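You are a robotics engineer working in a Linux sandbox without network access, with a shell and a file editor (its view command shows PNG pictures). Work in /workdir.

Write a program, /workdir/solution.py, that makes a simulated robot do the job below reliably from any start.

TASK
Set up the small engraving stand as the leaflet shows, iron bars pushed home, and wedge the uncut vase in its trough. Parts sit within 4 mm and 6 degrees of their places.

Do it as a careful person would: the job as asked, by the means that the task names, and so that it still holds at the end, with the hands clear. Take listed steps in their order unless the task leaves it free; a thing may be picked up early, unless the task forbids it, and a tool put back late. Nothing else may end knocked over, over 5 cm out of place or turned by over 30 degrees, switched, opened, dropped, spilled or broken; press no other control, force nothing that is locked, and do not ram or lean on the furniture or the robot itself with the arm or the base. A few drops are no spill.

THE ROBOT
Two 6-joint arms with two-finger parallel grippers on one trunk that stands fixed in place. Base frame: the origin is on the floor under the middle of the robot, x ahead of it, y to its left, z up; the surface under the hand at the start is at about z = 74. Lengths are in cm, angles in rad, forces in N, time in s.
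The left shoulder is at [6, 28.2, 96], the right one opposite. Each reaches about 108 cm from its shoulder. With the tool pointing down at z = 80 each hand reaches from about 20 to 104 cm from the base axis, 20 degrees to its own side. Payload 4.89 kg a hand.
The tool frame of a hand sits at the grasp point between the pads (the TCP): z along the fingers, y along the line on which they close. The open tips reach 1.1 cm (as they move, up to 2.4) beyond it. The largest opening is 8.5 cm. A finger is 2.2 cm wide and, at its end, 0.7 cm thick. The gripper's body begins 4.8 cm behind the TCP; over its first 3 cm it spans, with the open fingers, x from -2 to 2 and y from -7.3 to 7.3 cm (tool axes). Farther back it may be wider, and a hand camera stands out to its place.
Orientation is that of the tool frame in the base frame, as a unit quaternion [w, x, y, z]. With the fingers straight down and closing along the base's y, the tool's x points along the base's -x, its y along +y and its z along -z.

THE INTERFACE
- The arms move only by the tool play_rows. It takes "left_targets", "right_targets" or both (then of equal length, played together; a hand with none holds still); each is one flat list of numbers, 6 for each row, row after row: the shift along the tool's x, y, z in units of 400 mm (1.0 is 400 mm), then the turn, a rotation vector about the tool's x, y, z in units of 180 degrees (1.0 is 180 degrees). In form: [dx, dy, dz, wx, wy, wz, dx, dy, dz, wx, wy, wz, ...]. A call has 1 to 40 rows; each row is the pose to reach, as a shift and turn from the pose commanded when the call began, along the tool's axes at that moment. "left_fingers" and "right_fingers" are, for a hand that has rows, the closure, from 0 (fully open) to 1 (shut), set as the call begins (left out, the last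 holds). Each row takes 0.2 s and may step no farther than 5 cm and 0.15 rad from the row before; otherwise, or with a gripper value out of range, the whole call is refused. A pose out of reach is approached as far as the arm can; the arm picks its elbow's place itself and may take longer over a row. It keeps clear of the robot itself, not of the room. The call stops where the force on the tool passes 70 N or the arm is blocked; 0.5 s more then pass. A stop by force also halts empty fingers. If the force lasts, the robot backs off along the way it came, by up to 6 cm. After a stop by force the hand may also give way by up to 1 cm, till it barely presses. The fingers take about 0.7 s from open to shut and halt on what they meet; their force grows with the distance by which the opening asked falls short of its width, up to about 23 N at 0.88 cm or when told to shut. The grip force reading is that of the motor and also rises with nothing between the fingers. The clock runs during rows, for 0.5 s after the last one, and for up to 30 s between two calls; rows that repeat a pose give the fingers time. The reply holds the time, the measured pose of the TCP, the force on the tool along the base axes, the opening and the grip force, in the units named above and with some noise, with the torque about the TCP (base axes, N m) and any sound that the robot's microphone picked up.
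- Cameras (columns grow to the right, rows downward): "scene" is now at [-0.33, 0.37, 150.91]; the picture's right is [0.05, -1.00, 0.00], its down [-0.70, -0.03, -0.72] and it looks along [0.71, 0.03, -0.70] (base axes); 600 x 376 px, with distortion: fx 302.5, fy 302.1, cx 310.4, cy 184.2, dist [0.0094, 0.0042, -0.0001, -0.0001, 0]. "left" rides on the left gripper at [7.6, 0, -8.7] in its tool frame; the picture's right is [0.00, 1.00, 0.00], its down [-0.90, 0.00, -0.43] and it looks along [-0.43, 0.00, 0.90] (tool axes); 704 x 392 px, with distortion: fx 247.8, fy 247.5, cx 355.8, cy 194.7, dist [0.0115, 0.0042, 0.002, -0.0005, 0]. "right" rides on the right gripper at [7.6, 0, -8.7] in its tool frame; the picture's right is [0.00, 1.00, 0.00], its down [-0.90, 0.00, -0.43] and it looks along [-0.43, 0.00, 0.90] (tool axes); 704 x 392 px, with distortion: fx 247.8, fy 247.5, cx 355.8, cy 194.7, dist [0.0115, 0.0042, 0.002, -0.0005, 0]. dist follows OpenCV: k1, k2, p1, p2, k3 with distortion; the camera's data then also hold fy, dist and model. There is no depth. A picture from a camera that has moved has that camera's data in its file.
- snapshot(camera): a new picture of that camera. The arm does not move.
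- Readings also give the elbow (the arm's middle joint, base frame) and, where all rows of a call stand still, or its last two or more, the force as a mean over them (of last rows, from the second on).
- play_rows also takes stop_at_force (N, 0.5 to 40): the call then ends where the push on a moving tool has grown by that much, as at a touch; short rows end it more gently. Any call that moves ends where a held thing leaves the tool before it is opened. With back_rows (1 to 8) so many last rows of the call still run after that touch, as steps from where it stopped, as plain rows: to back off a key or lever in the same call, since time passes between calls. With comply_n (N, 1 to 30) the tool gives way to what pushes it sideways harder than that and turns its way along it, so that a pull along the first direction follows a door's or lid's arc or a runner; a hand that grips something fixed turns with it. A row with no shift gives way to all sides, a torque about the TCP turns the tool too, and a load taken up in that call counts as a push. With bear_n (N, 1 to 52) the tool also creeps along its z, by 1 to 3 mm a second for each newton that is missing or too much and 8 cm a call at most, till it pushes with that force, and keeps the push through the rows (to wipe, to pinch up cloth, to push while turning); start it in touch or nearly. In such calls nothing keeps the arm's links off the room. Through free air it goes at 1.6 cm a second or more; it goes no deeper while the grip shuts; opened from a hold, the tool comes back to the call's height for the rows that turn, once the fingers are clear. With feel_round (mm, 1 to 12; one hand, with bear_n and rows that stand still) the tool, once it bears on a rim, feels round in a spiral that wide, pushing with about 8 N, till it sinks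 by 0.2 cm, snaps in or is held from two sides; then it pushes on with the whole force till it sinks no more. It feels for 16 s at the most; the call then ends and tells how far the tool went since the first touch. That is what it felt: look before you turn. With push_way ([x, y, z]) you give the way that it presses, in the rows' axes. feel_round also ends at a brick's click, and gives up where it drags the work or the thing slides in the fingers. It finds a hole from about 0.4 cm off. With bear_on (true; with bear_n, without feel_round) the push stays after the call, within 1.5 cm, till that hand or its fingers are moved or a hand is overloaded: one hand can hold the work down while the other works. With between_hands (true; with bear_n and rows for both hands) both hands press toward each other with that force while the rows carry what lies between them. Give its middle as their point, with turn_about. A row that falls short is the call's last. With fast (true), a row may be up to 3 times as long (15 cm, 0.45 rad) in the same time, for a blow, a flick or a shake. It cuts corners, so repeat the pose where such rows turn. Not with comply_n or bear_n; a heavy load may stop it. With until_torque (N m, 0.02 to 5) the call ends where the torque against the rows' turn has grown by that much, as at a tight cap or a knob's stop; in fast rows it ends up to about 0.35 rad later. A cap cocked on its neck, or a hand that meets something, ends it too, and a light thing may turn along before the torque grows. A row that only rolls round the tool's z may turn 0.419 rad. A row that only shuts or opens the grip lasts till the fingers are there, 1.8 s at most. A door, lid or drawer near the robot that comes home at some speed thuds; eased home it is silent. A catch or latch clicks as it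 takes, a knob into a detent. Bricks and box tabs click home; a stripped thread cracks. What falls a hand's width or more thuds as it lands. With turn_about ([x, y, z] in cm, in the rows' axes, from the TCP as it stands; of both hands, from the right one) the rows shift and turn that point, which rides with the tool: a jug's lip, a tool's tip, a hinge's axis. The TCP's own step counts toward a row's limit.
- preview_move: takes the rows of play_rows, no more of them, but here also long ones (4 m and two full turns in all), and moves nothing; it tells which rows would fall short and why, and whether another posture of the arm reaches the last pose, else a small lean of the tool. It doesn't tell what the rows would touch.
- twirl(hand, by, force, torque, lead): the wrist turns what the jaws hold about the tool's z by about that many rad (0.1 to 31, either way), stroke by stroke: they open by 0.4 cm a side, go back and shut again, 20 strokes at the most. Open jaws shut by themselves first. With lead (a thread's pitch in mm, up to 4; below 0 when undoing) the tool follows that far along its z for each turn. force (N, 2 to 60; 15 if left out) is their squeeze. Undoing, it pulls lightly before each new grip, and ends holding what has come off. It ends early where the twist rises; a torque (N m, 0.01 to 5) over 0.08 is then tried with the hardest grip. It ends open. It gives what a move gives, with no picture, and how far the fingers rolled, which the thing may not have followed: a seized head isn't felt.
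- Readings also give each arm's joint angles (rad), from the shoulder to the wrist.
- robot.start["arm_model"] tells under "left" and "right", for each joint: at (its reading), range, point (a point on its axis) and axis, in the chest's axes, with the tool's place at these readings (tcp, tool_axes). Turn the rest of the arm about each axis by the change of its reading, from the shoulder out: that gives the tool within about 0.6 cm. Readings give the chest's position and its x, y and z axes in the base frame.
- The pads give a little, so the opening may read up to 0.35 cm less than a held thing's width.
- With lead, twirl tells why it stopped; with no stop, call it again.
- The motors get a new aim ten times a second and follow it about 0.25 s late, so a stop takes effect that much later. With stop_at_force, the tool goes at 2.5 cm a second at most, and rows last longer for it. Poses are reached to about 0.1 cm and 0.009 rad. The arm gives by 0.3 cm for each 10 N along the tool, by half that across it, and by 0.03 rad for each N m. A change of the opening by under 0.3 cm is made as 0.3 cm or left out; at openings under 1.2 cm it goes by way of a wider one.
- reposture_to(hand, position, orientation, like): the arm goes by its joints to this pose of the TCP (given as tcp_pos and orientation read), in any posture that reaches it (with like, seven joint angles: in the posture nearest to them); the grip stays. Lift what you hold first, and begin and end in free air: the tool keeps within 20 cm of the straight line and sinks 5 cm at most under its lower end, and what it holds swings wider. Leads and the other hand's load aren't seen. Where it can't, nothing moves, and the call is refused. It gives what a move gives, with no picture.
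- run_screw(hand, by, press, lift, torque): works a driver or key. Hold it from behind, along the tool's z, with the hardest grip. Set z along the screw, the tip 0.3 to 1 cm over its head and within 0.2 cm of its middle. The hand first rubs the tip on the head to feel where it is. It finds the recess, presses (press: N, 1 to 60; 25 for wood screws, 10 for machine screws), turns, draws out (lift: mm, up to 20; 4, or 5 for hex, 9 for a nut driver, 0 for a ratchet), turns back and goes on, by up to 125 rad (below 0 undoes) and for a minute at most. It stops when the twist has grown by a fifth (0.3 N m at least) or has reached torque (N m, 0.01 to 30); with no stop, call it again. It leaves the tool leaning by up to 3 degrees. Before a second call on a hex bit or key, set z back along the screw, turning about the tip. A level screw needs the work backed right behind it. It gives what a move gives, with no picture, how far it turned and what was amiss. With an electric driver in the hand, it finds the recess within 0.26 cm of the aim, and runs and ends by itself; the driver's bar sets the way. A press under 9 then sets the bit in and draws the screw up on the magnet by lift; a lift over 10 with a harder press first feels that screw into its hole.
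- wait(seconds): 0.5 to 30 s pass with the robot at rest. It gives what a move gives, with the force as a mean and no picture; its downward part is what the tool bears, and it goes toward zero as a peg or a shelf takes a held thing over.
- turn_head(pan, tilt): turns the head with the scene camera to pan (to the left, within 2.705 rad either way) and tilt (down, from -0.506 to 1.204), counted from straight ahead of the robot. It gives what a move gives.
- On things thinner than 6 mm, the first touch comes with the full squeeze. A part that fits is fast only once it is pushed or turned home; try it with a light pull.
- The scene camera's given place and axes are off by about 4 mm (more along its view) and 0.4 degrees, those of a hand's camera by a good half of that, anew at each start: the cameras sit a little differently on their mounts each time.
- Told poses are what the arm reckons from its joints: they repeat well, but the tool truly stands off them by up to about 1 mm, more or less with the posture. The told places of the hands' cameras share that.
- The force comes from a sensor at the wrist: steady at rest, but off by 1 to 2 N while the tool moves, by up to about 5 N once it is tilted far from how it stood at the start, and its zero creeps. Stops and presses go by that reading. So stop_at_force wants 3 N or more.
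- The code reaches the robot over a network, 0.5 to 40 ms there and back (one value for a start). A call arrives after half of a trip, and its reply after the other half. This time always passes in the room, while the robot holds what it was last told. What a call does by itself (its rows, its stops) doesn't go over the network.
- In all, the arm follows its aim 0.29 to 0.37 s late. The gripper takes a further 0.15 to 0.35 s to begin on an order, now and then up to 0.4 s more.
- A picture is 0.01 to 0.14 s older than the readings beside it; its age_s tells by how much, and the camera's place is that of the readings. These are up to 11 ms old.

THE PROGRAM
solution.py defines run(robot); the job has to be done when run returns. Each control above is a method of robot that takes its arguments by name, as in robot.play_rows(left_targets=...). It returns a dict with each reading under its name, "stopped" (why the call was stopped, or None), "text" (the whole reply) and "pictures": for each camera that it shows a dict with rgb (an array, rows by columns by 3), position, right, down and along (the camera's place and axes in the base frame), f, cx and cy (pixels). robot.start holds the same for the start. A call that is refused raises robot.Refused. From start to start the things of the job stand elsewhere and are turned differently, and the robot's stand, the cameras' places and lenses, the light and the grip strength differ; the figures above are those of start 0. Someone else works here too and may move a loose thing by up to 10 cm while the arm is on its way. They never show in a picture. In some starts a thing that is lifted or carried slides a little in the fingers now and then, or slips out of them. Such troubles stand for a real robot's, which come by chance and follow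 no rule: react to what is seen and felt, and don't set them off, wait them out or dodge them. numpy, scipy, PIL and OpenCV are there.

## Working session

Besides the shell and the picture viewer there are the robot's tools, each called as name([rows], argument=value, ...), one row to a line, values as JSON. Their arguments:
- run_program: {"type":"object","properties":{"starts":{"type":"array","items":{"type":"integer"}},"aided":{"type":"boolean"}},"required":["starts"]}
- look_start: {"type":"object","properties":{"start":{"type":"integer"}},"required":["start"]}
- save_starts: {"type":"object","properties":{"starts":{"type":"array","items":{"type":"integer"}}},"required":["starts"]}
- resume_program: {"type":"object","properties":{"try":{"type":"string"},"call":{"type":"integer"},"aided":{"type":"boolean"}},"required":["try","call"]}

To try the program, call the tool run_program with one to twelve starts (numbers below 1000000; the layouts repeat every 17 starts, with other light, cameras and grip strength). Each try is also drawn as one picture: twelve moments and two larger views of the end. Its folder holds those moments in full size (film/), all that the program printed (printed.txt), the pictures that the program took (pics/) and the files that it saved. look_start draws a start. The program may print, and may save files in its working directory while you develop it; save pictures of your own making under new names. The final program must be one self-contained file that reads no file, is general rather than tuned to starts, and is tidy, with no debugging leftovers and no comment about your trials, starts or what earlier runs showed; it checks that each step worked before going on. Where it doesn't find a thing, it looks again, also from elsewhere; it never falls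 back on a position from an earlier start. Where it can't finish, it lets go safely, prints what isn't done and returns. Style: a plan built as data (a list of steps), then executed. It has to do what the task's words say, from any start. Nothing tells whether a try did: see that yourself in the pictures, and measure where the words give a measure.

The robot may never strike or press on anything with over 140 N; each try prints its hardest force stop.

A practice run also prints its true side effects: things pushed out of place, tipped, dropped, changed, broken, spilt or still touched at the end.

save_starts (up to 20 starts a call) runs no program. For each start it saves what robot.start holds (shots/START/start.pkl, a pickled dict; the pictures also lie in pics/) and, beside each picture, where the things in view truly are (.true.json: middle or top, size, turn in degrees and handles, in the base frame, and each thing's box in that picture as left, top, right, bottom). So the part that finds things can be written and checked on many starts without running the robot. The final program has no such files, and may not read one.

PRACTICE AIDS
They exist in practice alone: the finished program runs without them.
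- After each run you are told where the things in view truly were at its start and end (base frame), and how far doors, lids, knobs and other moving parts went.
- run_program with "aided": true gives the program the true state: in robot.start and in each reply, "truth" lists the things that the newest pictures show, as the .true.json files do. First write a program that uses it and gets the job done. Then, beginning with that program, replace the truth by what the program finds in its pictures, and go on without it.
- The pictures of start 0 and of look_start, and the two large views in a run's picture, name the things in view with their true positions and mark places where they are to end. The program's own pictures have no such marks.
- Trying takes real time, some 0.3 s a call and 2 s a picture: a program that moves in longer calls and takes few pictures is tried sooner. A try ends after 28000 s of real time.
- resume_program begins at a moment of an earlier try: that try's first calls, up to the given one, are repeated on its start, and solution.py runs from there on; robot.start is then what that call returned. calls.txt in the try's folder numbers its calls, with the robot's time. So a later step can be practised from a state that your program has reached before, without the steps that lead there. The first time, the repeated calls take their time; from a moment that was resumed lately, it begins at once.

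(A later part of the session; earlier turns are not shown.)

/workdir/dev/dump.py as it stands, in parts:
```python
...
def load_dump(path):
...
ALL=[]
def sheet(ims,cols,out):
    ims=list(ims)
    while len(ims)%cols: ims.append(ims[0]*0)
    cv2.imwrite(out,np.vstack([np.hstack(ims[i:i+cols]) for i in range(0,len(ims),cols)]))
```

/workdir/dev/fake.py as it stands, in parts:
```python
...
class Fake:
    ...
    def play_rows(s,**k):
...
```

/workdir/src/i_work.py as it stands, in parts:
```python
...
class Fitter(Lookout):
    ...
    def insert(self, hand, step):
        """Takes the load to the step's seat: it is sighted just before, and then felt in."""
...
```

```bash
cd /workdir && cat src/e_finding.py
```

```text
# ---------------------------------------------------------------- finding things

STANDING = ("base", "leaflet")
ANY_TURNS = make_pose(Rotation.random(500, random_state=0).as_matrix())
OCCLUDING = [MATERIAL[name] for name in ("walnut", "pine", "red")]


def upright(direction):
    """The smallest turn that points a direction straight down."""
    axis = np.cross(direction, -Z)
    return make_pose(spin(unit(axis) if axis @ axis > 1e-9 else X, np.arccos(np.clip(-direction[2], -1, 1))))


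def gap_between(shape, a, b):
    """The largest distance between matching points of a shape in two poses, whichever twin suits best."""
    if isinstance(shape, Lathed):
        return np.linalg.norm(place(a, shape.ends) - place(b, shape.ends), axis=-1).max(-1)
    corners = shape.solid.corners.reshape(-1, 3)
    return np.min([np.linalg.norm(place(a, corners) - place(b @ twin, corners), axis=-1).max(-1)
                   for twin in shape.twins], 0)


class Votes:
    """For each cell of a region, how well all views agree that it holds a given material that is not yet explained."""

    def __init__(self, materials, views, backdrops, low, high, cell):
        self.low, self.cell = np.array(low, float), cell
        self.size = np.ceil(np.subtract(high, low) / cell).astype(int) + 1
        self.materials = sorted(set(materials))
        sums = np.zeros((*self.size[::-1], len(self.materials)), np.float32)
        counts = np.zeros(self.size[::-1], np.float32)
        for view, (depth, material) in zip(views, backdrops):
            explained = np.where(depth < 999, view.suits(material), 0)[..., None]
            own = view.evidence[..., [MATERIAL[name] for name in self.materials]] / np.float32(255)
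            in_front = view.evidence[..., OCCLUDING].max(2, keepdims=True) / np.float32(255)
            votes = np.log(0.04 + np.maximum(own * (1 - 0.6 * explained), 0.4 * in_front * (1 - explained)))
            image = np.dstack([votes, np.where(view.clear, np.minimum(depth, 200), 0)]).astype(np.float32)
            to_pixels = view.lens @ inverse(view.pose)[:3]
            for level in range(self.size[2]):
                plane = np.c_[to_pixels[:, :2] * cell, to_pixels @ np.r_[self.low + level * cell * Z, 1]]
                flat = cv2.warpPerspective(image, plane, tuple(self.size[:2].tolist()),
                                           flags=cv2.WARP_INVERSE_MAP | cv2.INTER_NEAREST)
                distance = plane[2, 0] * np.arange(self.size[0]) + plane[2, 1] * np.arange(self.size[1])[:, None] + plane[2, 2]
                seen = (distance > 3) & (distance < flat[..., -1] + 0.3)
                sums[level] += flat[..., :-1] * seen[..., None]
                counts[level] += seen
        self.cells = np.moveaxis(np.exp((sums - 0.6) / (counts[..., None] + 0.3)), -1, 0).copy()
        self.cells[:, 0] = self.cells[:, :, [0, -1]] = self.cells[..., [0, -1]] = 0
        self.any = self.cells.max(0)

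    def rate(self, shape, poses):
        """How well the shape fills the voted cells, and leaves those around it, in each of some poses."""
        def read(cells, points):
            where = (place(poses, points) - self.low) / self.cell
            return ndimage.map_coordinates(cells, np.moveaxis(where, -1, 0)[::-1], order=1)
        inside, materials, outside = shape.template
        filled = [read(cells, inside[materials == name]).mean(-1) * np.mean(materials == name) ** 0.5
                  for name, cells in zip(self.materials, self.cells) if name in materials]
        weight = sum(np.mean(materials == name) ** 0.5 for name in self.materials)
        sunk = np.maximum(TABLE - 0.1 - place(poses, shape.solid.corners.reshape(-1, 3))[..., 2].min(-1), 0)
        return sum(filled) / weight - 0.5 * read(self.any, outside).mean(-1) - 0.3 * sunk

    def poses(self, shape, turns, count=40):
        """The best places for the shape in each of some orientations, with their ratings."""
        inside, materials, outside = shape.template
        anchor = inside[np.linalg.norm(inside - inside.mean(0), axis=1).argmin()]
        strides = np.array([1, self.size[0], self.size[0] * self.size[1]])
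        starts = np.flatnonzero(self.any > 0.35)
        starts = starts[::1 + len(starts) // 20000]
        layers = np.array([self.materials.index(name) for name in materials]) * self.any.size
        found = []
        for rotation in turns:
            steps = np.round(place(rotation, np.r_[inside, outside] - anchor) / self.cell).astype(int) @ strides
            cells = starts[np.argsort(-self.any.take(starts + steps[:10, None], mode="clip").sum(0))[:400]]
            filled = cells + steps[:len(inside), None]
            filled = self.cells.take(filled + layers[:, None], mode="clip") * (filled > 0) * (filled < self.any.size)
            rating = filled.mean(0) - 0.5 * self.any.take(cells + steps[len(inside):, None], mode="clip").mean(0)
            best = cells[np.argsort(-rating)[:count]]
            where = np.c_[np.unravel_index(best, self.any.shape)[::-1]] * self.cell + self.low
            found.append(moved(rotation, where - rotation[:3, :3] @ anchor))
        poses = np.concatenate(found)
        return poses, np.concatenate([self.rate(shape, poses[i:i + 2000]) for i in range(0, len(poses), 2000)])


def resting_turns(shape, yaws=None):
    step = min(12.0, 40 / shape.radius)
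    yaws = np.arange(0, 360, step) if yaws is None else np.arange(*yaws, step)
    turns = []
    for rest in shape.rests:
        for rotation in turn(Z, yaws) @ upright(rest):
            if not turns or gap_between(shape, np.array(turns), rotation).min() > 0.25:
                turns.append(rotation)
    return np.array(turns)


def lowest(body):
    return body.corners[..., 2].min()


def settle(body, bodies):
    """Lays a body exactly on the table if it all but rests there or has nothing to lean on, and tells whether it did."""
    if isinstance(body.shape, Lathed):
        down = -body.pose[2, :2]
        body.pose = body.pose @ make_pose(spin(Z, np.arctan2(down[0], -down[1])))
        return False
    downs = place(body.pose @ body.shape.twins, body.shape.rests).reshape(-1, 3) - body.position
    down = downs[downs[:, 2].argmin()]
    alone = solid_of([b for b in bodies if b is not body]).distance(place(body.pose, body.shape.points)).min() > 0.4
    resting = down[2] < -np.cos(np.radians(4)) and lowest(body) < TABLE + 0.25
    if not (alone or resting or body.kind in STANDING):
        return False
    body.pose = make_pose(upright(down)[:3, :3] @ body.pose[:3, :3], body.position)
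    body.pose = moved(body.pose, (TABLE - lowest(body)) * Z)
    return True


def refine(body, views, bodies, loose=1.0):
    """Fits a roughly placed body to the views."""
    tilt = loose * min(6.0, 25 / body.shape.radius)
    if body.kind not in STANDING:
        snap(body, freedom(0.3 * loose, 0.3 * loose, tilt, tilt), views, bodies)
        adjust({body: freedom(0.5, 0.5, 5, 5)}, views, bodies, (1.5, 1.0))
    if settle(body, bodies):
        snap(body, freedom(0.3 * loose, 0, 0, tilt), views, bodies)
        adjust({body: freedom(0.5, 0, 0, 5)}, views, bodies, (1.5, 1.0))


def marks(body, views, bodies):
    """How many more points of a body's outline lie on edges than would by chance."""
    share, count = agreement(body, views, bodies)
    return (share - 0.2) * count


def pitting(body, views, bodies):
    """How much darker than their rims the body's pits look, beyond what grain would do, summed over the views."""
    others, total = solid_of([b for b in bodies if b is not body]), 0.0
    for (point, normal, radius), view in itertools.product(body.shape.pits, views):
        rim = spin(normal, np.radians(np.arange(0, 360, 90))) @ X * (radius + 0.55)
        points = place(body.pose, point + np.r_[[0 * X], rim])
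        rays = unit(view.eye - points)
        if rays[0] @ body.pose[:3, :3] @ normal > 0.35 and view.shows(points).all() and not others.hides(points + 0.3 * rays, view.eye).any():
            tones = np.log(view.colours(view.project(points)[0][None])[0].mean(1) + 0.05)
            total += np.clip(np.median(tones[1:]) - tones[0], 0, 0.7) - 0.2
    return total


def supported(poses, points, bodies, reach):
    """Whether, in each of some poses, any of some points are within reach of the table or of a body."""
    props, points = solid_of([body for body in bodies if body.kind != "leaflet"]), place(poses, points)
    return np.minimum(points[..., 2] - TABLE, props.distance(points, reach)).min(-1) < reach


def coverage(body, views, backdrops):
    """How well the body's pixels suit it, the area in cm2 by which it explains more than the backdrop, and its area."""
    support = gain = area = 0.0
    for view, (known_depth, known_material) in zip(views, backdrops):
        depth, material = view.render([body])
        front = (depth < known_depth) & view.clear
        new, old = view.suits(material, front), view.suits(known_material, front)
        patch = (depth[front] / view.lens[0, 0]) ** 2
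        support, area = support + new @ patch, area + patch.sum()
        gain += np.log((new + 0.1) / (old + 0.1)) @ patch / np.log(11)
    return support / max(area, 1e-6), gain, area


def flipped(body, views, bodies, margin):
    """The body's pose turned over, if its finer marks speak for that by some margin."""
    if not body.shape.flips:
        return None
    others = [b for b in bodies if b is not body]
    backdrops = [view.render(others) for view in views]
    rivals = [Body(body.kind, body.pose @ flip) for flip in [np.eye(4), *body.shape.flips]]
    scores = [marks(rival, views, others) + 3 * coverage(rival, views, backdrops)[1] + 12 * pitting(rival, views, others)
              for rival in rivals]
    scores[0] += margin * (4 + 0.03 * agreement(body, views, others)[1])
    return rivals[np.argmax(scores)].pose if np.argmax(scores) else None


def convincing(support, edges):
    return support > 0.5 and edges > 0.2 and support + edges > 0.85


def search(kind, count, views, known, low, high, cell=0.4, turns=None):
    """Finds up to count more bodies of a kind between two corners of space; a doubtful find gives way to a better one."""
    shape, found, gains, plain = SHAPES[kind], [], {}, 0
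    backdrops = [view.render(known) for view in views]
    votes = Votes(shape.materials, views, backdrops, low, high, cell)
    poses, ratings = votes.poses(shape, resting_turns(shape) if turns is None else turns)
    poses = poses[np.argsort(-ratings)]
    poses = poses[supported(poses, shape.template[0][:30], known, 2.5)]
    for _ in range(count + 3):
        taken = solid_of(known + found)
        poses = poses[(taken.distance(place(poses, shape.template[0][:30]), 0.1) < 0).mean(1) < 0.15] if len(poses) else poses
        if plain == count or not len(poses):
            break
        near = np.linalg.norm(poses[:, :3, 3] - poses[0, :3, 3], axis=1) < 0.5 * shape.radius
        rivals, poses, trials = poses[near], poses[~near], []
        while len(rivals) and len(trials) < 6:
            body = Body(kind, rivals[0])
            rivals = rivals[gap_between(shape, rivals, body.pose) > 1.0 + 0.15 * shape.radius]
            basis = freedom(cell, cell, 50 / shape.radius, 30 / shape.radius)
            step, rating = climb(lambda steps: votes.rate(shape, nudged(body.pose, steps @ basis))
                                 - 0.004 * (steps ** 2).sum(1), 6, 4, 100)
            body.pose = nudged(body.pose, basis @ step)
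            if all(gap_between(shape, body.pose, other.pose) > 0.7 for *_, other in trials):
                refine(body, views, known + found, cell / 0.4)
                support, gain, area = coverage(body, views, backdrops)
                edges, _ = agreement(body, views, known + found)
                trials.append((gain, area, support, edges, rating, body))
            else:
                trials.append(trials[-1])
        area = max(1e-6, max(t[1] for t in trials))
        gain, own_area, support, edges, rating, body = max(trials, key=lambda t: t[0] / area + t[3])
        VLOG(kind, [np.round([t[0] / area, *t[2:5]], 2).tolist() for t in dict.fromkeys(trials)], body.position)  #D
        if gain > 0 and convincing(support, edges) and supported(body.pose, shape.points, known + found, 0.9):
            other_way = flipped(body, views, known + found, 0)
            if other_way is not None:
                body.pose = other_way
                refine(body, views, known + found, 0.5)
            found.append(body)
            gains[body], plain = gain, plain + (gain > 0.2 * own_area and support + edges > 1.05)
            backdrops = [view.render(known + found) for view in views]
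    return sorted(found, key=gains.get, reverse=True)[:count]
```

```bash
cd /workdir && ls runs/018_start61 | tr '\n' ' ' | cut -c1-3000; echo; grep -n "cleat" runs/018_start61/log.txt | head -5; awk '/cleat/{f=1} f' runs/018_start61/log.txt | cut -c1-220 | sed -n 1,10p; cat dev/lg.sh; cat dev/dump.py; cat dev/hooks.py
```

```text
calls.txt d016_survey.pkl d017_hover.pkl d032_survey.pkl d033_hover.pkl d035_sight.pkl d039_seated.pkl d040_hover.pkl d042_sight.pkl d046_seated.pkl d047_hover.pkl d062_survey.pkl d063_hover.pkl d065_sight.pkl d069_seated.pkl d070_hover.pkl d072_sight.pkl d076_seated.pkl d077_hover.pkl d092_survey.pkl d093_hover.pkl d095_sight.pkl d099_seated.pkl d100_hover.pkl d102_sight.pkl d106_seated.pkl d107_hover.pkl d109_sight.pkl d113_seated.pkl d114_hover.pkl d116_sight.pkl d120_seated.pkl d135_survey.pkl d136_hover.pkl d138_sight.pkl d142_seated.pkl d157_survey.pkl d158_hover.pkl d160_sight.pkl d162_sight.pkl d164_sight.pkl d166_sight.pkl d168_sight.pkl d170_sight.pkl d172_sight.pkl d187_survey.pkl d202_survey.pkl d217_survey.pkl d232_survey.pkl d247_survey.pkl d262_survey.pkl d277_survey.pkl d292_survey.pkl film film.png log.txt pics printed.txt solution.py 

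13:[16 70|33]       v cleat [[0.69, 0.8, 0.59, 0.69], [0.43, 0.61, 0.18, 0.67], [0.69, 0.8, 0.59, 0.65], [0.32, 0.59, 0.17, 0.6], [0.43, 0.61, 0.18, 0.63], [0.33, 0.6, 0.18, 0.59]] [ 56.91 -14.15  77.3 ]
16:[16 70|38] survey 15 base [71.54  5.   73.97] [('plank', 'err[ 0.04 -0.06  0.03]'), ('vase', 'err[ 0.02 -0.09 -0.02]'), ('wedge', 'err[ 0.04 -0.01  0.02]'), ('bearer', 'err[ 0.08  0.04 -0.02]'), ('bearer', 'err[ 0.   -0.02  0.01]'), ('leg', 'err[-0.03  0.04 -0.  ]'), ('leg', 'err[ 0.03  0.07 -0.  ]'), ('leg', 'err[ 0.04 -0.02  0.  ]'), ('leg', 'err[0.05 0.06 0.  ]'), ('cleat', 'err[ 0.02 -0.04 -0.  ]'), ('bar', 'err[-0.03  0.09 -0.02]'), ('bar', 'err[-0.07  0.05 -0.  ]')]
32:[32 187|65]    shown cleat 0.82 0.60 err[ 0.03 -0.03  0.  ]
36:[32 187|69] survey 15 base [71.54  5.   73.97] [('plank', 'err[ 0.03 -0.06  0.  ]'), ('vase', 'err[ 0.03 -0.08 -0.1 ]'), ('bearer', 'err[ 0.08 -0.02  0.  ]'), ('bearer', 'err[ 0.01 -0.01  0.  ]'), ('leg', 'err[-0.02  0.04  0.  ]'), ('leg', 'err[-0.    0.05  0.  ]'), ('leg', 'err[ 0.02 -0.03  0.  ]'), ('leg', 'err[0.04 0.03 0.  ]'), ('cleat', 'err[ 0.03 -0.03  0.  ]'), ('bar', 'err[-0.02  0.08 -0.02]'), ('bar', 'err[-0.07  0.02 -0.01]'), ('wedge', 'err[0.02 0.18 0.  ]')]
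75:[62 384|95]    shown cleat 0.79 0.57 err[ 0.02 -0.02  0.  ]
[16 70|33]       v cleat [[0.69, 0.8, 0.59, 0.69], [0.43, 0.61, 0.18, 0.67], [0.69, 0.8, 0.59, 0.65], [0.32, 0.59, 0.17, 0.6], [0.43, 0.61, 0.18, 0.63], [0.33, 0.6, 0.18, 0.59]] [ 56.91 -14.15  77.3 ]
[16 70|35]       v bar [[0.38, 0.86, 0.45, 0.74], [0.39, 0.86, 0.53, 0.74], [0.22, 0.75, 0.34, 0.64], [0.22, 0.75, 0.32, 0.66], [0.25, 0.77, 0.34, 0.66], [0.14, 0.7, 0.29, 0.6]] [52.53 36.65 74.7 ]
[16 70|37]       v bar [[0.29, 0.79, 0.53, 0.7], [0.28, 0.78, 0.48, 0.68], [0.21, 0.74, 0.38, 0.62], [0.2, 0.73, 0.37, 0.63], [0.19, 0.72, 0.4, 0.61], [0.14, 0.69, 0.33, 0.6]] [67.57 47.59 74.68]
[16 70|38] survey 15 base [71.54  5.   73.97] [('plank', 'err[ 0.04 -0.06  0.03]'), ('vase', 'err[ 0.02 -0.09 -0.02]'), ('wedge', 'err[ 0.04 -0.01  0.02]'), ('bearer', 'err[ 0.08  0.04 -0.02]'), ('bearer', 'err[ 0.   -0.
[16 70|57] rear left leg by table wedge left cost 8.5 from [87.  -2.  75.4] tilt 10 -> 10 w 2.8 open 4.8 at [-0.7  0.   0.9]
[17 106|58]    hover wedge moved 0.07
[17 106|58]    shown wedge 0.92 0.78 err[0.04 0.04 0.02]
[17 114|58]    gripped gap 2.81 of 2.80 [ 0.08  0.02 -0.01] [-0.6  -0.2  -0.1   0.   -0.05  0.03] False
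[17 122|58] stopped left stopped in row 26 (left hand): the held thing left the tool; the commanded pose is now the measured one [85.33 56.35 84.59] [ 0.7  -1.   -0.3   0.15  0.11  0.05]
[17 122|58] DROP wedge [14.92 52.01  8.92] gap 0.0 2.81 stopped in row 26 (left hand): the held thing left the tool; the commanded pose is now the measured one
#!/bin/bash
# compact log
grep -v '       v ' /workdir/runs/$1/log.txt | sed 's/np.float64//g; s/  */ /g; s/\[ /[/g; s/ \]/]/g; s/-0\. /0 /g; s/0\. /0 /g; s/-0\.\]/0]/g' | cut -c1-${2:-200}
# load dumps written by hooks.py
import sys,pickle;sys.path.insert(0,'/workdir/dev')
from lib import *
def load_dump(path):
    D=pickle.load(open(path,'rb')); cams={}; V=[]
    for d in D['views']:
        c=cams.setdefault(d['name'],Camera(d['name'])); c.mount,c.white=d['mount'],d['white']
        v=View.__new__(View); v.camera,v.robot_hulls,v.slip,v.told,v.lens=c,[h.astype(float) for h in d['hulls']],np.eye(4),d['told'],d['lens']
        v.rgb=cv2.imdecode(d['png'],1); v.size=v.rgb.shape[1::-1]
        v.framed=np.unpackbits(d['framed'])[:v.size[0]*v.size[1]].reshape(v.size[::-1])>0; v.refresh(); V.append(v)
    B=[Body(*b) for b in D['bodies']]
    return D,V,B
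def crop(v,bodies,centre,half=12,K=4,gamma=.7,W=600,H=420):
    u,d=v.project(np.array(centre,float)[None]); r=half*v.lens[0,0]/d[0]; K=W/(2*r)
    M=np.array([[K,0,W/2-K*u[0,0]],[0,K,H/2-K*u[0,1]]])
    im=cv2.warpAffine((255*(v.rgb[:,:,::-1]/255.)**gamma).astype(np.uint8),M,(W,H),flags=cv2.INTER_CUBIC)
    for b in bodies:
        p,t,a,c=b.shape.outline(place(inverse(b.pose),v.eye[None])[0]); p=place(b.pose,p)
        p=p[v.shows(p)]
        others=solid_of([o for o in ALL if o is not b]); p=p[~others.hides(p+.5*unit(v.eye-p),v.eye)] if len(p) else p
        for x in (v.project(p)[0]@M[:,:2].T+M[:,2]).clip(-9,9999): cv2.circle(im,np.round(x).astype(int).tolist(),1,(0,255,255) if b.state!='held' else (255,0,255),-1)
    return im
ALL=[]
def sheet(ims,cols,out):
    ims=list(ims)
    while len(ims)%cols: ims.append(ims[0]*0)
    cv2.imwrite(out,np.vstack([np.hstack(ims[i:i+cols]) for i in range(0,len(ims),cols)]))
import pickle as _pk, time as _time, os as _os
np.set_printoptions(suppress=True, precision=2, linewidth=200)
_S={'rig':None,'n':0,'t0':_time.time(),'truth':[], 'log':None}
_SHORT={'stand leg':'leg','cross bearer':'bearer','trough plank':'plank','iron bar':'bar','cleat':'cleat','uncut vase':'vase','wedge':'wedge'}
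def LOG(*a):
    if _S['log'] is None: _S['log']=open('log.txt','w')
    r=getattr(_S['rig'],'reply',None) or {}
    print('[%d %.0f|%.0f]'%(_S['n'],r.get('time',0),_time.process_time()),*a,file=_S['log'],flush=True)
def VLOG(*a): LOG('      v',*a)
def HOOK(rig):
    _S['rig']=rig; look=rig.look
    def l(c):
        v=look(c); _S['n']+=1
        for t in rig.truth or []:
            k=_SHORT.get(t['name']); c=np.array(t['centre'],float)
            if k: _S['truth']=[u for u in _S['truth'] if u[0]!=k or (u[2]>_S['n']-16 and np.linalg.norm(u[1]-c)>1e-6)]+[(k,c,_S['n'])]
        return v
    rig.look=l
def ERR(b):
    c=[t for t in _S['truth'] if t[0]==b.kind]
    if not c: return ''
    t=min(c,key=lambda t:np.linalg.norm(t[1]-b.position)+0.05*(_S['n']-t[2]))
    return 'err'+str(np.round(b.position-t[1],2))
def DESCRIBE(m):
    t=m.part.pose@m.twin@m.grip; g=m.goal@m.grip; a=lambda t:round(float(np.degrees(np.arccos(-t[2,2].clip(-1,1)))))
    return '%s cost %.1f from %s tilt %d -> %d w %.1f open %.1f at %s'%(m.hand.name,m.cost,m.part.position.round(1),a(t),a(g),m.width,m.opening,(m.grip@shift(z=tip_reach(m.width)))[:3,3].round(1))
def DUMP(tag,rig,views):
    D=dict(tag=tag,bodies=[(b.kind,b.pose,b.state) for b in rig.bodies],truth=rig.truth,hands=[(h.name,h.pose,h.gap,h.grip,h.load and rig.bodies.index(h.load)) for h in rig.hands],
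      views=[dict(name=v.camera.name,mount=v.camera.mount,white=v.camera.white,told=v.told,lens=v.lens,png=cv2.imencode('.png',v.rgb)[1],framed=np.packbits(v.framed),hulls=[h.astype(np.float32) for h in v.robot_hulls]) for v in views])
    _pk.dump(D,open('d%03d_%s.pkl'%(_S['n'],tag),'wb'))
def TRACE(e):
    import traceback
    return '' if isinstance(e,Trouble) else ''.join(traceback.format_exception(e))
```

```bash
cd /workdir && dev/lg.sh 018_start61 220 | awk '/^\[157 /{f=1} f' | head -70; grep -n "" runs/018_start61/calls.txt | tail -n +1 | wc -l; head -3 runs/018_start61/calls.txt
```

```text
[157 1038|166] shown vase 0.74 0.36 err[0.06 -0.14 -0.14]
[157 1038|166] shown cleat 0.78 0.55 err[0.03 -0.04 0.]
[157 1038|167] shown wedge 0.85 0.56 err[0.02 0.15 0.]
[157 1038|168] in place right bar [-0.03 -0.03 0.08] [-0.2 0.6 0.1]
[157 1038|168] shown bar 0.68 0.34 err[0.06 0.04 0.02]
[157 1038|169] in place left bar [-0.02 -0.02 0.06] [0.2 0.5 0.2]
[157 1038|170] shown bar 0.68 0.38 err[0.02 0.07 0.]
[157 1038|170] in place plank [0.07 -0.01 0.08] [0 -0.3 0.]
[157 1038|171] shown plank 0.88 0.50 err[0.03 0.08 0.02]
[157 1038|171] survey 15 base [71.56 5. 73.94] [('vase', 'err[0.06 -0.14 -0.14]'), ('cleat', 'err[0.03 -0.04 0.]'), ('wedge', 'err[0.02 0.15 0.]')]
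[157 1038|173] cleat left cost 1.4 from [56.9 -14.1 77.3] tilt 0 -> 0 w 2.4 open 4.4 at [0 0 0.3]
[158 1051|173] hover cleat moved 0.13
[158 1051|173] shown cleat 0.85 0.79 err[0.1 0.06 -0.01]
[158 1060|173] gripped gap 2.41 of 2.40 [0 -0.01 0.] [0.1 -1.9 0.2 0.24 0.02 0.01] False
[158 1067|173] carried [-0.1 -1.6 -0.4 0.24 0.01 0.04]
[158 1073|173] watch True [-3.44 -18.8 9.31]
[160 1073|174] sight 1 [0 0 -0.59] [-0.2 -0.8 -0.2] ['err[0.04 0.06 -0.02]']
[160 1073|174] shown cleat 0.68 0.49 err[0.03 0.07 -0.06]
[162 1074|174] sight 1 [-0.01 0.02 0.03] [0.3 0.2 -0.2] ['err[0.03 0.06 -0.02]']
[162 1074|174] shown cleat 0.70 0.53 err[0.1 0.08 0]
[162 1080|174] touched, left 1.34 [1. -0.4 1.4 0.32 0.16 0.03]
[162 1081|174] touched, left 1.33 [1.3 -0.6 1.2 0.3 0.15 0.03]
[162 1081|174] insert cleat (0, 0) left [-0.04 -0.07 -1.33] [1.3 -0.6 1.2 0.3 0.15 0.03]
[164 1083|174] sight 1 [-0.06 0 0.08] [0.1 0 -0.2] ['err[-0.05 0.22 -0.06]']
[164 1083|175] shown cleat 0.69 0.46 err[0 -0.01 0]
[164 1088|175] touched, left 1.58 [0.6 -1.4 0.7 0.2 0.08 0.03]
[164 1090|175] touched, left 1.58 [0.2 -1.7 0.9 0.24 0 0.03]
[164 1090|175] insert cleat (0, 0) left [-0.03 0.04 -1.58] [0.2 -1.7 0.9 0.24 0 0.03]
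[166 1091|175] sight 1 [0.01 0.02 0] [-0.2 0 -0.3] ['err[-0.04 0.21 -0.06]']
[166 1091|175] shown cleat 0.67 0.43 err[0.06 0.1 0.1]
[166 1097|175] touched, left 0.86 [1.6 -1.1 0.9 0.1 0.12 0.15]
[166 1099|175] touched, left 0.79 [1.6 -1. 0.7 0.07 0.11 0.16]
[166 1099|175] insert cleat (0.2, 0) left [0.03 -0.03 -0.79] [1.6 -1. 0.7 0.07 0.11 0.16]
[168 1101|175] sight 1 [-0.01 -0.01 0.03] [-0.2 0.3 -0.6] ['err[-0.05 0.15 -0.05]']
[168 1101|175] shown cleat 0.67 0.50 err[-0.01 -0.01 0.08]
[168 1106|175] touched, left 1.60 [1.2 -1.1 1.5 0.17 0.14 0.02]
[168 1107|175] touched, left 1.60 [1.3 -1.1 1.8 0.16 0.15 0.02]
[168 1107|175] insert cleat (-0.2, 0) left [-0.03 0.01 -1.6] [1.3 -1.1 1.8 0.16 0.15 0.02]
[170 1109|176] sight 1 [0.03 0 -0.04] [0 -0.6 0] ['err[-0.05 0.21 -0.06]']
[170 1109|176] shown cleat 0.67 0.39 err[0.02 0.06 0.08]
[170 1114|176] touched, left 1.58 [1. -1.5 1.1 0.22 0.18 0.01]
[170 1116|176] touched, left 1.48 [0.8 -0.5 0.9 0.14 0.1 0.01]
[170 1116|176] insert cleat (0, 0.2) left [-0.04 -0.05 -1.48] [0.8 -0.5 0.9 0.14 0.1 0.01]
[172 1117|176] sight 1 [0 0.01 -0.03] [-0.4 0.2 -0.4] ['err[-0.05 0.22 -0.06]']
[172 1117|176] shown cleat 0.67 0.44 err[0 0 0.03]
[172 1123|176] touched, left 1.35 [1.3 -0.5 1.1 0.27 0.07 0.02]
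[172 1124|176] touched, left 1.36 [0.9 -0.5 1.4 0.29 0.06 0.02]
[172 1124|176] insert cleat (0, -0.2) left [-0.04 -0.09 -1.35] [0.9 -0.5 1.4 0.29 0.06 0.02]
[172 1126|176] TROUBLE Trouble('the cleat does not go in') 
[172 1143|176] opened [1.1 -2.5 1.1 0.36 0.15 0.03]
[187 1216|179] shown vase 0.74 0.36 err[0.01 -0.08 -0.08]
[187 1216|179] shown cleat 0.80 0.60 err[0.03 0.03 0.]
[187 1216|180] shown wedge 0.87 0.62 err[0.01 0.16 0.]
[187 1216|181] in place right bar [-1.04 -0.09 0.01] [0 0 1.]
[187 1216|181] shown bar 0.25 0.07 err[-1.66 -0.19 -1.75]
[187 1216|181] FLIPPED bar
[187 1216|182] in place left bar [0 0.01 0.13] [0 0.8 0.4]
[187 1216|182] shown bar 0.69 0.33 err[0.06 0.01 -0.02]
[187 1216|183] in place plank [0.19 0.11 0.36] [-2.4 0.2 1.1]
[187 1216|183] shown plank 0.85 0.24 err[-0.16 0.01 -0.6]
[187 1216|184] in place right bearer [0.81 0.03 1.77] [-6.3 0.3 3.7]
[187 1216|185] shown bearer 0.77 0.34 err[0.06 0.03 0.01]
[187 1216|185] in place front right leg [0.52 0.04 1.57] [-0.1 -3.1 1.]
[187 1216|185] shown leg 0.76 0.14 err[-0.63 1.53 -0.09]
[187 1216|186] in place rear right leg [0.04 -0.03 0.12] [0.4 0.4 -0.5]
[187 1216|186] shown leg 0.79 0.28 err[0.09 -0.03 0.06]
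[187 1216|215] in place front right leg [0.39 0.28 0.27] [1.4 -0.1 1.3]
[187 1216|215] shown leg 0.79 0.11 err[-0.76 1.77 -1.38]
[187 1216|215] in place plank [0.21 0.11 0.39] [-2.6 0.2 1.2]
[187 1216|215] shown plank 0.86 0.25 err[-0.14 0.01 -0.56]
752
1 3.2 s play_rows
2 6.4 s play_rows
3 6.5 s snapshot
```

```bash
cd /workdir && cat > /tmp/v61.py <<'E'
import sys;sys.path.insert(0,'/workdir/dev')
import dump
from dump import *
ims=[]
for n in (160,162,164,172):
    D,V,B=load_dump(f'runs/018_start61/d{n}_sight.pkl'); dump.ALL[:]=B
    print(n,[(t['name'],np.round(np.array(t['centre'])-(71.5,5,0),2).tolist()) for t in D['truth'] if any(k in t['name'] for k in('leg','bearer','plank','bar','cleat'))])
    print([ (h[0],h[1][:3,3].round(1)) for h in D['hands']])
    for v in V:
        ims.append(cv2.resize((255*(v.rgb[:,:,::-1]/255.)**.7).astype(np.uint8),None,fx=1,fy=1))
sheet(ims,2,'/tmp/a.png')
E
OMP_NUM_THREADS=1 python /tmp/v61.py
```

```text
160 [('stand leg', [4.5, -8.5, 80.8]), ('stand leg', [-4.5, -8.5, 80.8]), ('stand leg', [-4.5, 8.5, 80.8]), ('stand leg', [4.5, 8.5, 80.8]), ('cross bearer', [0.0, -8.5, 87.5]), ('cross bearer', [0.0, 8.4, 87.5]), ('trough plank', [0.1, -0.1, 89.3]), ('iron bar', [-2.0, -8.6, 88.8]), ('iron bar', [-2.0, 8.4, 88.8]), ('cleat', [0.0, 13.5, 95.8])]
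[('left', array([71.6, 18.6, 99.1])), ('right', array([63.6,  7. , 98.1]))]
162 [('stand leg', [4.5, -8.5, 80.8]), ('stand leg', [-4.5, -8.5, 80.8]), ('stand leg', [-4.5, 8.5, 80.8]), ('stand leg', [4.5, 8.5, 80.8]), ('cross bearer', [0.0, -8.5, 87.5]), ('cross bearer', [0.0, 8.4, 87.5]), ('trough plank', [0.1, -0.1, 89.3]), ('iron bar', [-2.0, -8.6, 88.8]), ('iron bar', [-2.0, 8.4, 88.8]), ('cleat', [0.0, 13.5, 96.4])]
[('left', array([71.6, 18.6, 99.7])), ('right', array([63.6,  7. , 98.1]))]
164 [('stand leg', [4.5, -8.4, 80.8]), ('stand leg', [-3.2, -9.9, 82.4]), ('stand leg', [-4.5, 8.5, 80.8]), ('stand leg', [4.5, 8.5, 80.8]), ('cross bearer', [0.9, -8.5, 89.2]), ('cross bearer', [0.1, 8.5, 87.5]), ('trough plank', [0.5, 0.2, 90.2]), ('iron bar', [-1.2, -8.4, 90.5]), ('iron bar', [-2.0, 8.5, 88.9]), ('cleat', [0.0, 13.4, 96.3])]
[('left', array([71.6, 18.5, 99.6])), ('right', array([63.6,  7. , 98.1]))]
172 [('stand leg', [4.5, -8.5, 80.8]), ('stand leg', [-3.3, -10.0, 82.4]), ('stand leg', [-4.5, 8.5, 80.8]), ('stand leg', [4.5, 8.5, 80.8]), ('cross bearer', [0.8, -8.5, 89.2]), ('cross bearer', [0.1, 8.5, 87.5]), ('trough plank', [0.4, 0.2, 90.2]), ('iron bar', [-1.3, -8.4, 90.5]), ('iron bar', [-2.0, 8.5, 88.9]), ('cleat', [0.2, 13.7, 96.3])]
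[('left', array([71.8, 18.7, 99.6])), ('right', array([63.6,  7. , 98.1]))]
```

View /tmp/a.png

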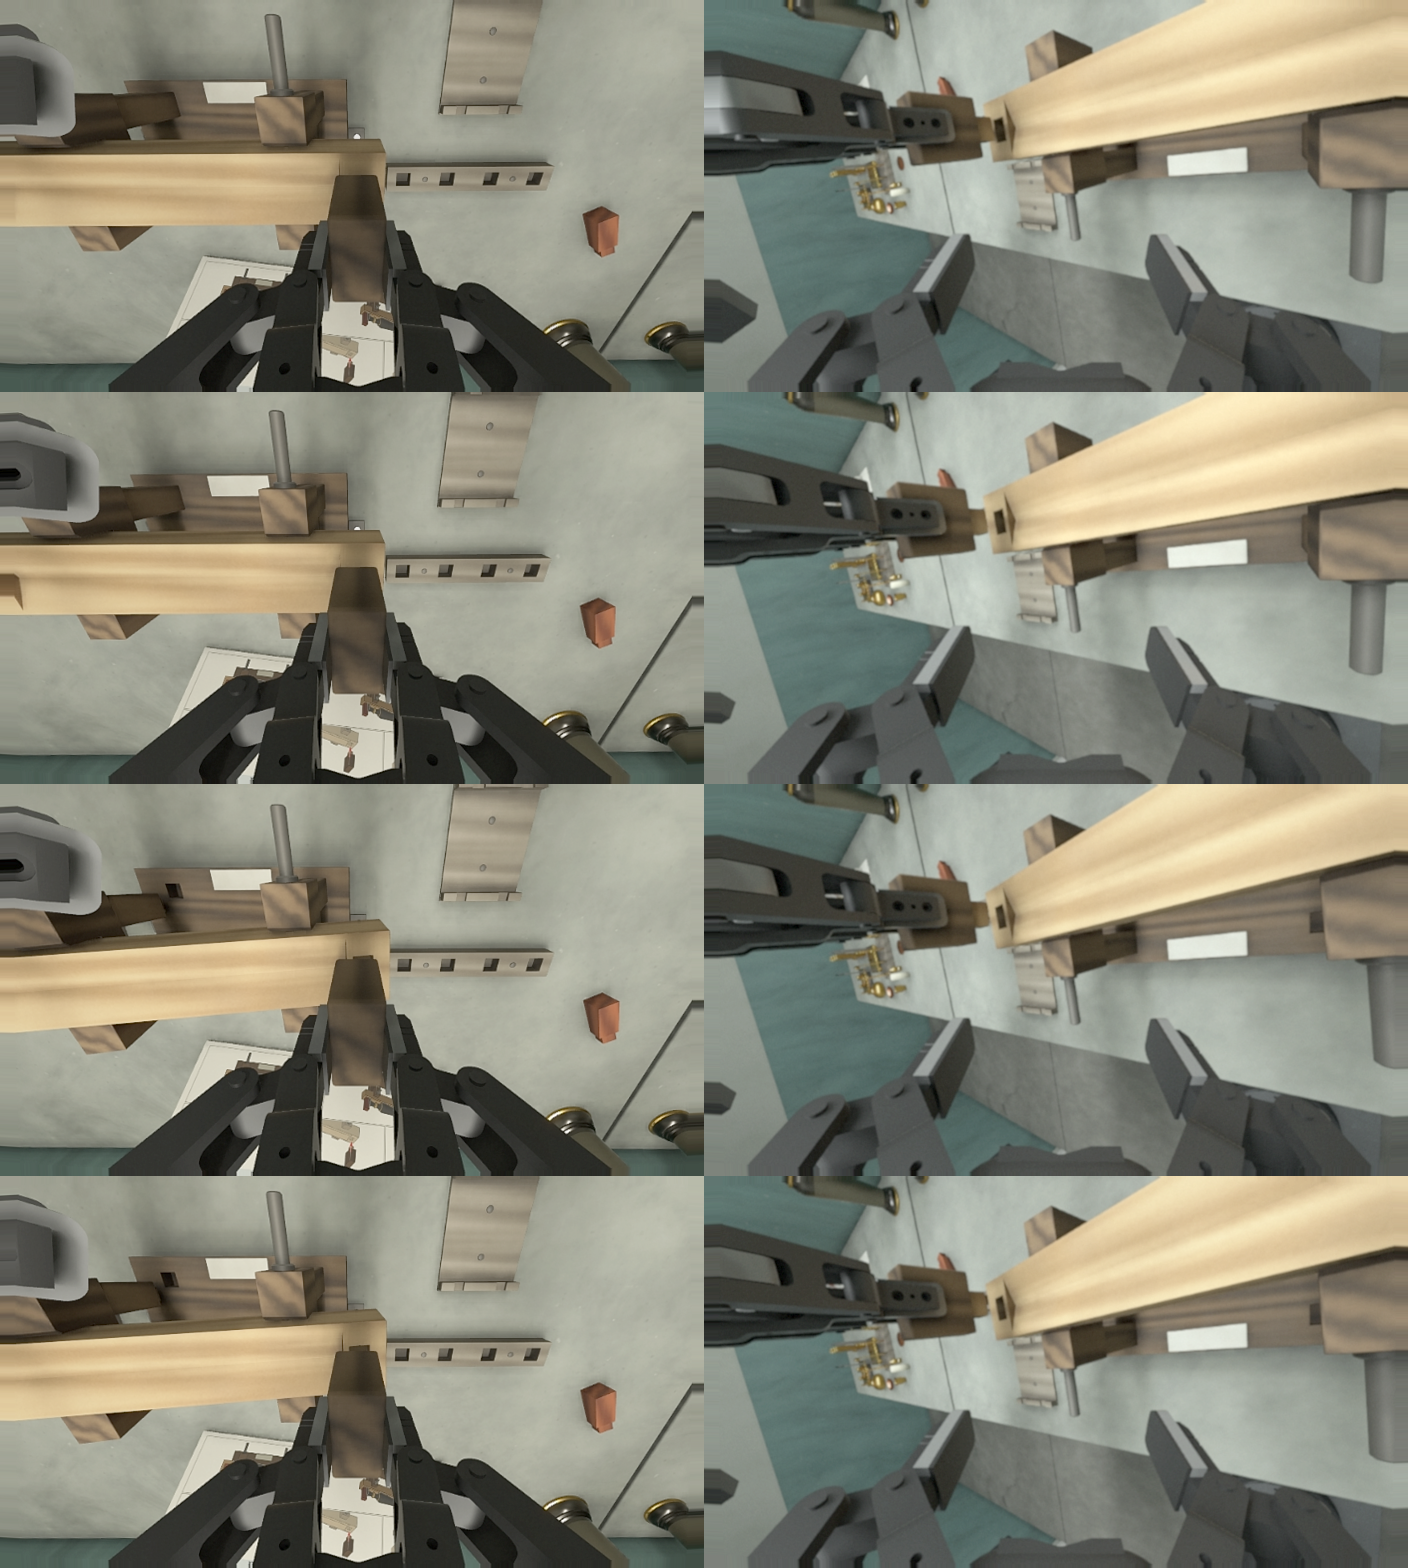

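```bash
cd /workdir && awk '$2>1066 && $2<1092' runs/018_start61/calls.txt; grep -v "^Trouble" runs/018_start61/printed.txt | head; ls runs/018_start61/film runs/018_start61/pics | head -40
```

```text
446 1066.8 s play_rows
447 1072.9 s play_rows
448 1072.9 s snapshot
449 1072.9 s snapshot
450 1074.5 s play_rows
451 1074.5 s snapshot
452 1074.6 s snapshot
453 1076.0 s play_rows
454 1079.9 s play_rows
455 1081.2 s play_rows
456 1083.0 s play_rows
457 1083.1 s snapshot
458 1083.1 s snapshot
459 1084.5 s play_rows
460 1088.3 s play_rows
461 1089.5 s play_rows
462 1091.2 s play_rows
463 1091.2 s snapshot
464 1091.3 s snapshot
Not done: rear right leg, front right leg, right bearer, plank, right bar, cleat, vase, wedge
runs/018_start61/film:
00_0s.png
01_31s.png
02_123s.png
03_183s.png
04_276s.png
05_406s.png
06_640s.png
07_881s.png
08_1093s.png
09_1284s.png
10_1611s.png
11_1855s.png

runs/018_start61/pics:
000_left.json
000_left.png
000_right.json
000_right.png
000_scene.json
000_scene.png
004_scene.json
004_scene.png
006_left.json
006_left.png
009_left.json
009_left.png
011_left.json
011_left.png
014_left.json
014_left.png
016_left.json
016_left.png
019_left.json
019_left.png
022_left.json
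022_left.png
024_left.json
024_left.png
028_right.json
```

```bash
cd /workdir && cp solution.py /tmp/solution_debug.py && cat > solution.py <<'E'
import numpy as np
def show(robot, tag):
    p = robot.snapshot(camera="left")
    print(tag, [(t['name'][-6:], np.round(np.array(t['centre'])-(71.5,5,0),2).tolist()) for t in p['truth'] if any(k in t['name'] for k in('leg','bearer','plank','cleat'))])
def run(robot):
    print(robot.start['text'])
    show(robot, 'at resume')
    r = robot.wait(seconds=1)
    print(r['text'])
    show(robot, 'after wait')
E
```

```text
(no output)
```

resume_program(try="018_start61", call=454, aided=true)

```text
start 61: the program ran to its end; ended at 1081 s after 3 calls; force stops 0; side effects: st cleat is still touched; picture: runs/019_start61/film.png
truly, at the start (base frame, cm): stand leg middle [82.2, 39.9, 79.6], turned 106.0 degrees; stand leg middle [58.2, 13.4, 79.6], turned -48.0 degrees; stand leg middle [59.8, 19.9, 79.6], turned 100.0 degrees; stand leg middle [67.2, 24.8, 79.6], turned 120.0 degrees; cross bearer middle [85.8, 8.7, 76.7], turned -178.0 degrees; cross bearer middle [56.8, -5.6, 76.7], turned 128.0 degrees; trough plank middle [68.4, -26.8, 76.1], turned -2.0 degrees; iron bar middle [52.6, 36.6, 74.7], turned 178.0 degrees; iron bar middle [67.6, 47.5, 74.7], turned -90.0 degrees; cleat middle [56.9, -14.1, 77.3], turned 71.0 degrees; uncut vase middle [67.5, -34.5, 77.9], turned -90.0 degrees; wedge middle [87.0, -2.0, 75.4], turned 124.0 degrees
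truly, at the end (base frame, cm): stand leg middle [76.0, -3.5, 80.8], turned 90.0 degrees; stand leg middle [68.3, -5.1, 82.4], turned -86.0 degrees; stand leg middle [67.1, 13.3, 80.9], turned -179.0 degrees; cross bearer middle [72.4, -3.8, 89.2], turned -86.0 degrees; cross bearer middle [71.7, 13.2, 87.6], turned 91.0 degrees; trough plank middle [72.1, 4.8, 90.3], turned 93.0 degrees; iron bar middle [70.4, -3.8, 90.6], turned -86.0 degrees; iron bar middle [69.6, 13.2, 89.0], turned -89.0 degrees; cleat middle [71.6, 18.5, 94.3], turned 90.0 degrees; uncut vase middle [67.5, -34.5, 77.9], turned -90.0 degrees; wedge middle [86.9, 57.2, 75.4], turned -150.0 degrees; leaflet middle [104.3, 11.9, 87.3], turned -100.0 degrees
time: 1079.9
left_tcp_pos: [71.74, 18.62, 97.6]
left_orientation: [-0.005, -0.004, 1.0, -0.003]
left_ft_force: [1.0, -0.4, 1.4]
left_wrist_torque: [0.32, 0.16, 0.03]
left_finger_gap: 2.41
left_grasp_force: 35.1
left_joint angles: [0.145, 0.517, 0.0, 1.34, 1.848, 1.562, 0.155]
left_elbow: [26.7, 38.3, 132.99]
right_tcp_pos: [63.56, 6.96, 98.15]
right_orientation: [-0.331, 0.929, -0.114, 0.116]
right_ft_force: [1.8, -1.7, 0.4]
right_wrist_torque: [0.18, 0.15, 0.25]
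right_finger_gap: 8.51
right_grasp_force: 0.0
right_joint angles: [0.382, 0.476, 0.0, 1.714, 2.768, 1.119, -2.381]
right_elbow: [23.89, -34.1, 133.8]
left joints allow a turn about the tool's z of: [3.142, -2.793]
chest position: [-0.0, -0.01, 96.01]
chest axes: [[1.0, 0.0, 0.0], [0.0, 1.0, 0.0], [0.0, 0.0, 1.0]]
head pan, tilt: [0.124, 0.826]
stopped in row 17 (left hand): the force on the tool changed by as much as was asked; the commanded pose now lies on the row's line, as far along as the tool got
at resume [('nd leg', [4.5, -8.5, 80.8]), ('nd leg', [-3.2, -10.1, 82.4]), ('nd leg', [-4.4, 8.3, 80.9]), ('nd leg', [4.6, 8.4, 80.8]), ('bearer', [0.9, -8.8, 89.2]), ('bearer', [0.1, 8.2, 87.6]), (' plank', [0.6, -0.1, 90.3]), ('cleat', [0.1, 13.6, 94.3])]
time: 1081.4
left_tcp_pos: [71.73, 18.57, 97.62]
left_orientation: [-0.005, -0.004, 1.0, -0.003]
left_ft_force: [1.0, -0.1, 1.3]
left_mean force: [1.08, 0.03, 1.1]
left_wrist_torque: [0.33, 0.15, 0.05]
left_finger_gap: 2.41
left_grasp_force: 35.0
left_joint angles: [0.147, 0.517, 0.0, 1.339, 1.847, 1.564, 0.155]
left_elbow: [26.69, 38.19, 132.9]
right_tcp_pos: [63.56, 6.96, 98.15]
right_orientation: [-0.331, 0.93, -0.114, 0.116]
right_ft_force: [1.9, -1.9, 0.4]
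right_mean force: [1.75, -1.77, 0.21]
right_wrist_torque: [0.2, 0.16, 0.27]
right_finger_gap: 8.51
right_grasp_force: 0.0
right_joint angles: [0.382, 0.476, 0.0, 1.714, 2.768, 1.119, -2.381]
right_elbow: [23.89, -34.1, 133.8]
chest position: [-0.0, -0.01, 96.01]
chest axes: [[1.0, 0.0, 0.0], [0.0, 1.0, 0.0], [0.0, 0.0, 1.0]]
head pan, tilt: [0.124, 0.826]
after wait [('nd leg', [4.5, -8.5, 80.8]), ('nd leg', [-3.2, -10.1, 82.4]), ('nd leg', [-4.4, 8.3, 80.9]), ('nd leg', [4.6, 8.4, 80.8]), ('bearer', [0.9, -8.8, 89.2]), ('bearer', [0.2, 8.2, 87.6]), (' plank', [0.6, -0.2, 90.3]), ('cleat', [0.1, 13.5, 94.3])]
```

```bash
cd /workdir && cat > solution.py <<'E'
import numpy as np
def show(robot, tag):
    p = robot.snapshot(camera="left")
    print(tag, [np.round(np.array(t['centre'])-(71.5,5,0),2).tolist() for t in p['truth'] if any(k in t['name'] for k in('leg','bearer','plank','cleat'))])
def run(robot):
    print(robot.start['left_tcp_pos'], robot.start['left_ft_force'])
    show(robot, 'at resume')
    for i, d in enumerate([1.2, 0.3, 0.3, 0.3, 0.3, 0.3, 0.3, 0.3]):
        n = int(round(d / 0.15))
        rows = [x for k in range(1, n + 1) for x in (0, 0, k * d / n / 40, 0, 0, 0)]
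        r = robot.play_rows(left_targets=rows, stop_at_force=5)
        print(r['left_tcp_pos'], r['left_ft_force'], r['left_wrist_torque'], bool(r['stopped']))
        show(robot, i)
E
```

```text
(no output)
```

resume_program(try="018_start61", call=453, aided=true)

```text
start 61: the program ran to its end; ended at 1086 s after 17 calls; force stops 0; side effects: st cleat is still touched; picture: runs/020_start61/film.png
truly, at the start (base frame, cm): stand leg middle [82.2, 39.9, 79.6], turned 106.0 degrees; stand leg middle [58.2, 13.4, 79.6], turned -48.0 degrees; stand leg middle [59.8, 19.9, 79.6], turned 100.0 degrees; stand leg middle [67.2, 24.8, 79.6], turned 120.0 degrees; cross bearer middle [85.8, 8.7, 76.7], turned -178.0 degrees; cross bearer middle [56.8, -5.6, 76.7], turned 128.0 degrees; trough plank middle [68.4, -26.8, 76.1], turned -2.0 degrees; iron bar middle [52.6, 36.6, 74.7], turned 178.0 degrees; iron bar middle [67.6, 47.5, 74.7], turned -90.0 degrees; cleat middle [56.9, -14.1, 77.3], turned 71.0 degrees; uncut vase middle [67.5, -34.5, 77.9], turned -90.0 degrees; wedge middle [87.0, -2.0, 75.4], turned 124.0 degrees
truly, at the end (base frame, cm): stand leg middle [67.0, -3.5, 80.8], turned -91.0 degrees; stand leg middle [67.0, 13.5, 80.8], turned 180.0 degrees; stand leg middle [76.0, 13.5, 80.8], turned 89.0 degrees; cross bearer middle [71.4, -3.5, 87.5], turned -91.0 degrees; cross bearer middle [71.5, 13.4, 87.5], turned 90.0 degrees; trough plank middle [71.5, 4.9, 89.3], turned 90.0 degrees; iron bar middle [69.0, -3.4, 88.8], turned -91.0 degrees; iron bar middle [69.5, 13.4, 88.8], turned -90.0 degrees; cleat middle [71.6, 18.5, 93.0], turned 90.0 degrees; uncut vase middle [67.5, -34.5, 77.9], turned -90.0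 degrees; wedge middle [86.9, 57.2, 75.4], turned -150.0 degrees; leaflet middle [104.3, 11.9, 87.3], turned -100.0 degrees
[71.75, 18.54, 99.6] [0.3, -2.1, -0.9]
at resume [[4.5, -8.5, 80.8], [-4.5, -8.5, 80.8], [-4.5, 8.5, 80.8], [4.5, 8.5, 80.8], [0.0, -8.5, 87.5], [0.0, 8.4, 87.5], [0.1, -0.1, 89.3], [0.1, 13.5, 96.3]]
[71.74, 18.53, 98.48] [0.6, -1.3, -0.2] [0.18, 0.08, 0.02] False
0 [[4.5, -8.5, 80.8], [-4.5, -8.5, 80.8], [-4.5, 8.5, 80.8], [4.5, 8.5, 80.8], [0.0, -8.5, 87.5], [0.0, 8.4, 87.5], [0.1, -0.1, 89.3], [0.1, 13.5, 95.2]]
[71.73, 18.56, 98.2] [0.4, -2.1, -0.2] [0.31, 0.05, 0.04] False
1 [[4.5, -8.5, 80.8], [-4.5, -8.5, 80.8], [-4.5, 8.5, 80.8], [4.5, 8.5, 80.8], [0.0, -8.5, 87.5], [0.0, 8.4, 87.5], [0.1, -0.1, 89.3], [0.1, 13.5, 94.9]]
[71.77, 18.54, 97.88] [0.2, -1.8, -0.3] [0.27, 0.04, 0.01] False
2 [[4.5, -8.5, 80.8], [-4.5, -8.5, 80.8], [-4.5, 8.5, 80.8], [4.5, 8.5, 80.8], [0.0, -8.5, 87.5], [0.0, 8.4, 87.5], [0.1, -0.1, 89.3], [0.1, 13.5, 94.5]]
[71.76, 18.56, 97.55] [0.8, -1.3, 0.3] [0.22, 0.13, 0.0] False
3 [[4.5, -8.5, 80.8], [-4.5, -8.5, 80.8], [-4.5, 8.5, 80.8], [4.5, 8.5, 80.8], [0.0, -8.5, 87.5], [0.0, 8.4, 87.5], [0.1, -0.1, 89.3], [0.1, 13.5, 94.2]]
[71.67, 18.56, 97.25] [0.8, -0.8, -0.1] [0.13, 0.12, 0.01] False
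4 [[4.5, -8.5, 80.8], [-4.5, -8.5, 80.8], [-4.5, 8.5, 80.8], [4.5, 8.5, 80.8], [-0.1, -8.5, 87.5], [0.0, 8.4, 87.5], [0.0, -0.1, 89.3], [0.1, 13.5, 93.9]]
[71.69, 18.58, 96.98] [0.7, -0.8, 0.4] [0.12, 0.11, 0.01] False
5 [[4.5, -8.5, 80.8], [-4.5, -8.5, 80.8], [-4.5, 8.5, 80.8], [4.5, 8.5, 80.8], [-0.1, -8.5, 87.5], [0.0, 8.4, 87.5], [0.0, -0.1, 89.3], [0.1, 13.5, 93.6]]
[71.67, 18.55, 96.67] [0.3, -1.2, 0.9] [0.18, 0.06, 0.03] False
6 [[4.5, -8.5, 80.8], [-4.5, -8.5, 80.8], [-4.5, 8.5, 80.8], [4.5, 8.5, 80.8], [-0.1, -8.5, 87.5], [0.0, 8.4, 87.5], [0.0, -0.1, 89.3], [0.1, 13.5, 93.3]]
[71.68, 18.59, 96.34] [1.3, -1.8, 0.3] [0.26, 0.21, 0.05] False
7 [[4.5, -8.5, 80.8], [-4.5, -8.5, 80.8], [-4.5, 8.5, 80.8], [4.5, 8.5, 80.8], [-0.1, -8.5, 87.5], [0.0, 8.4, 87.5], [0.0, -0.1, 89.3], [0.1, 13.5, 93.0]]
```

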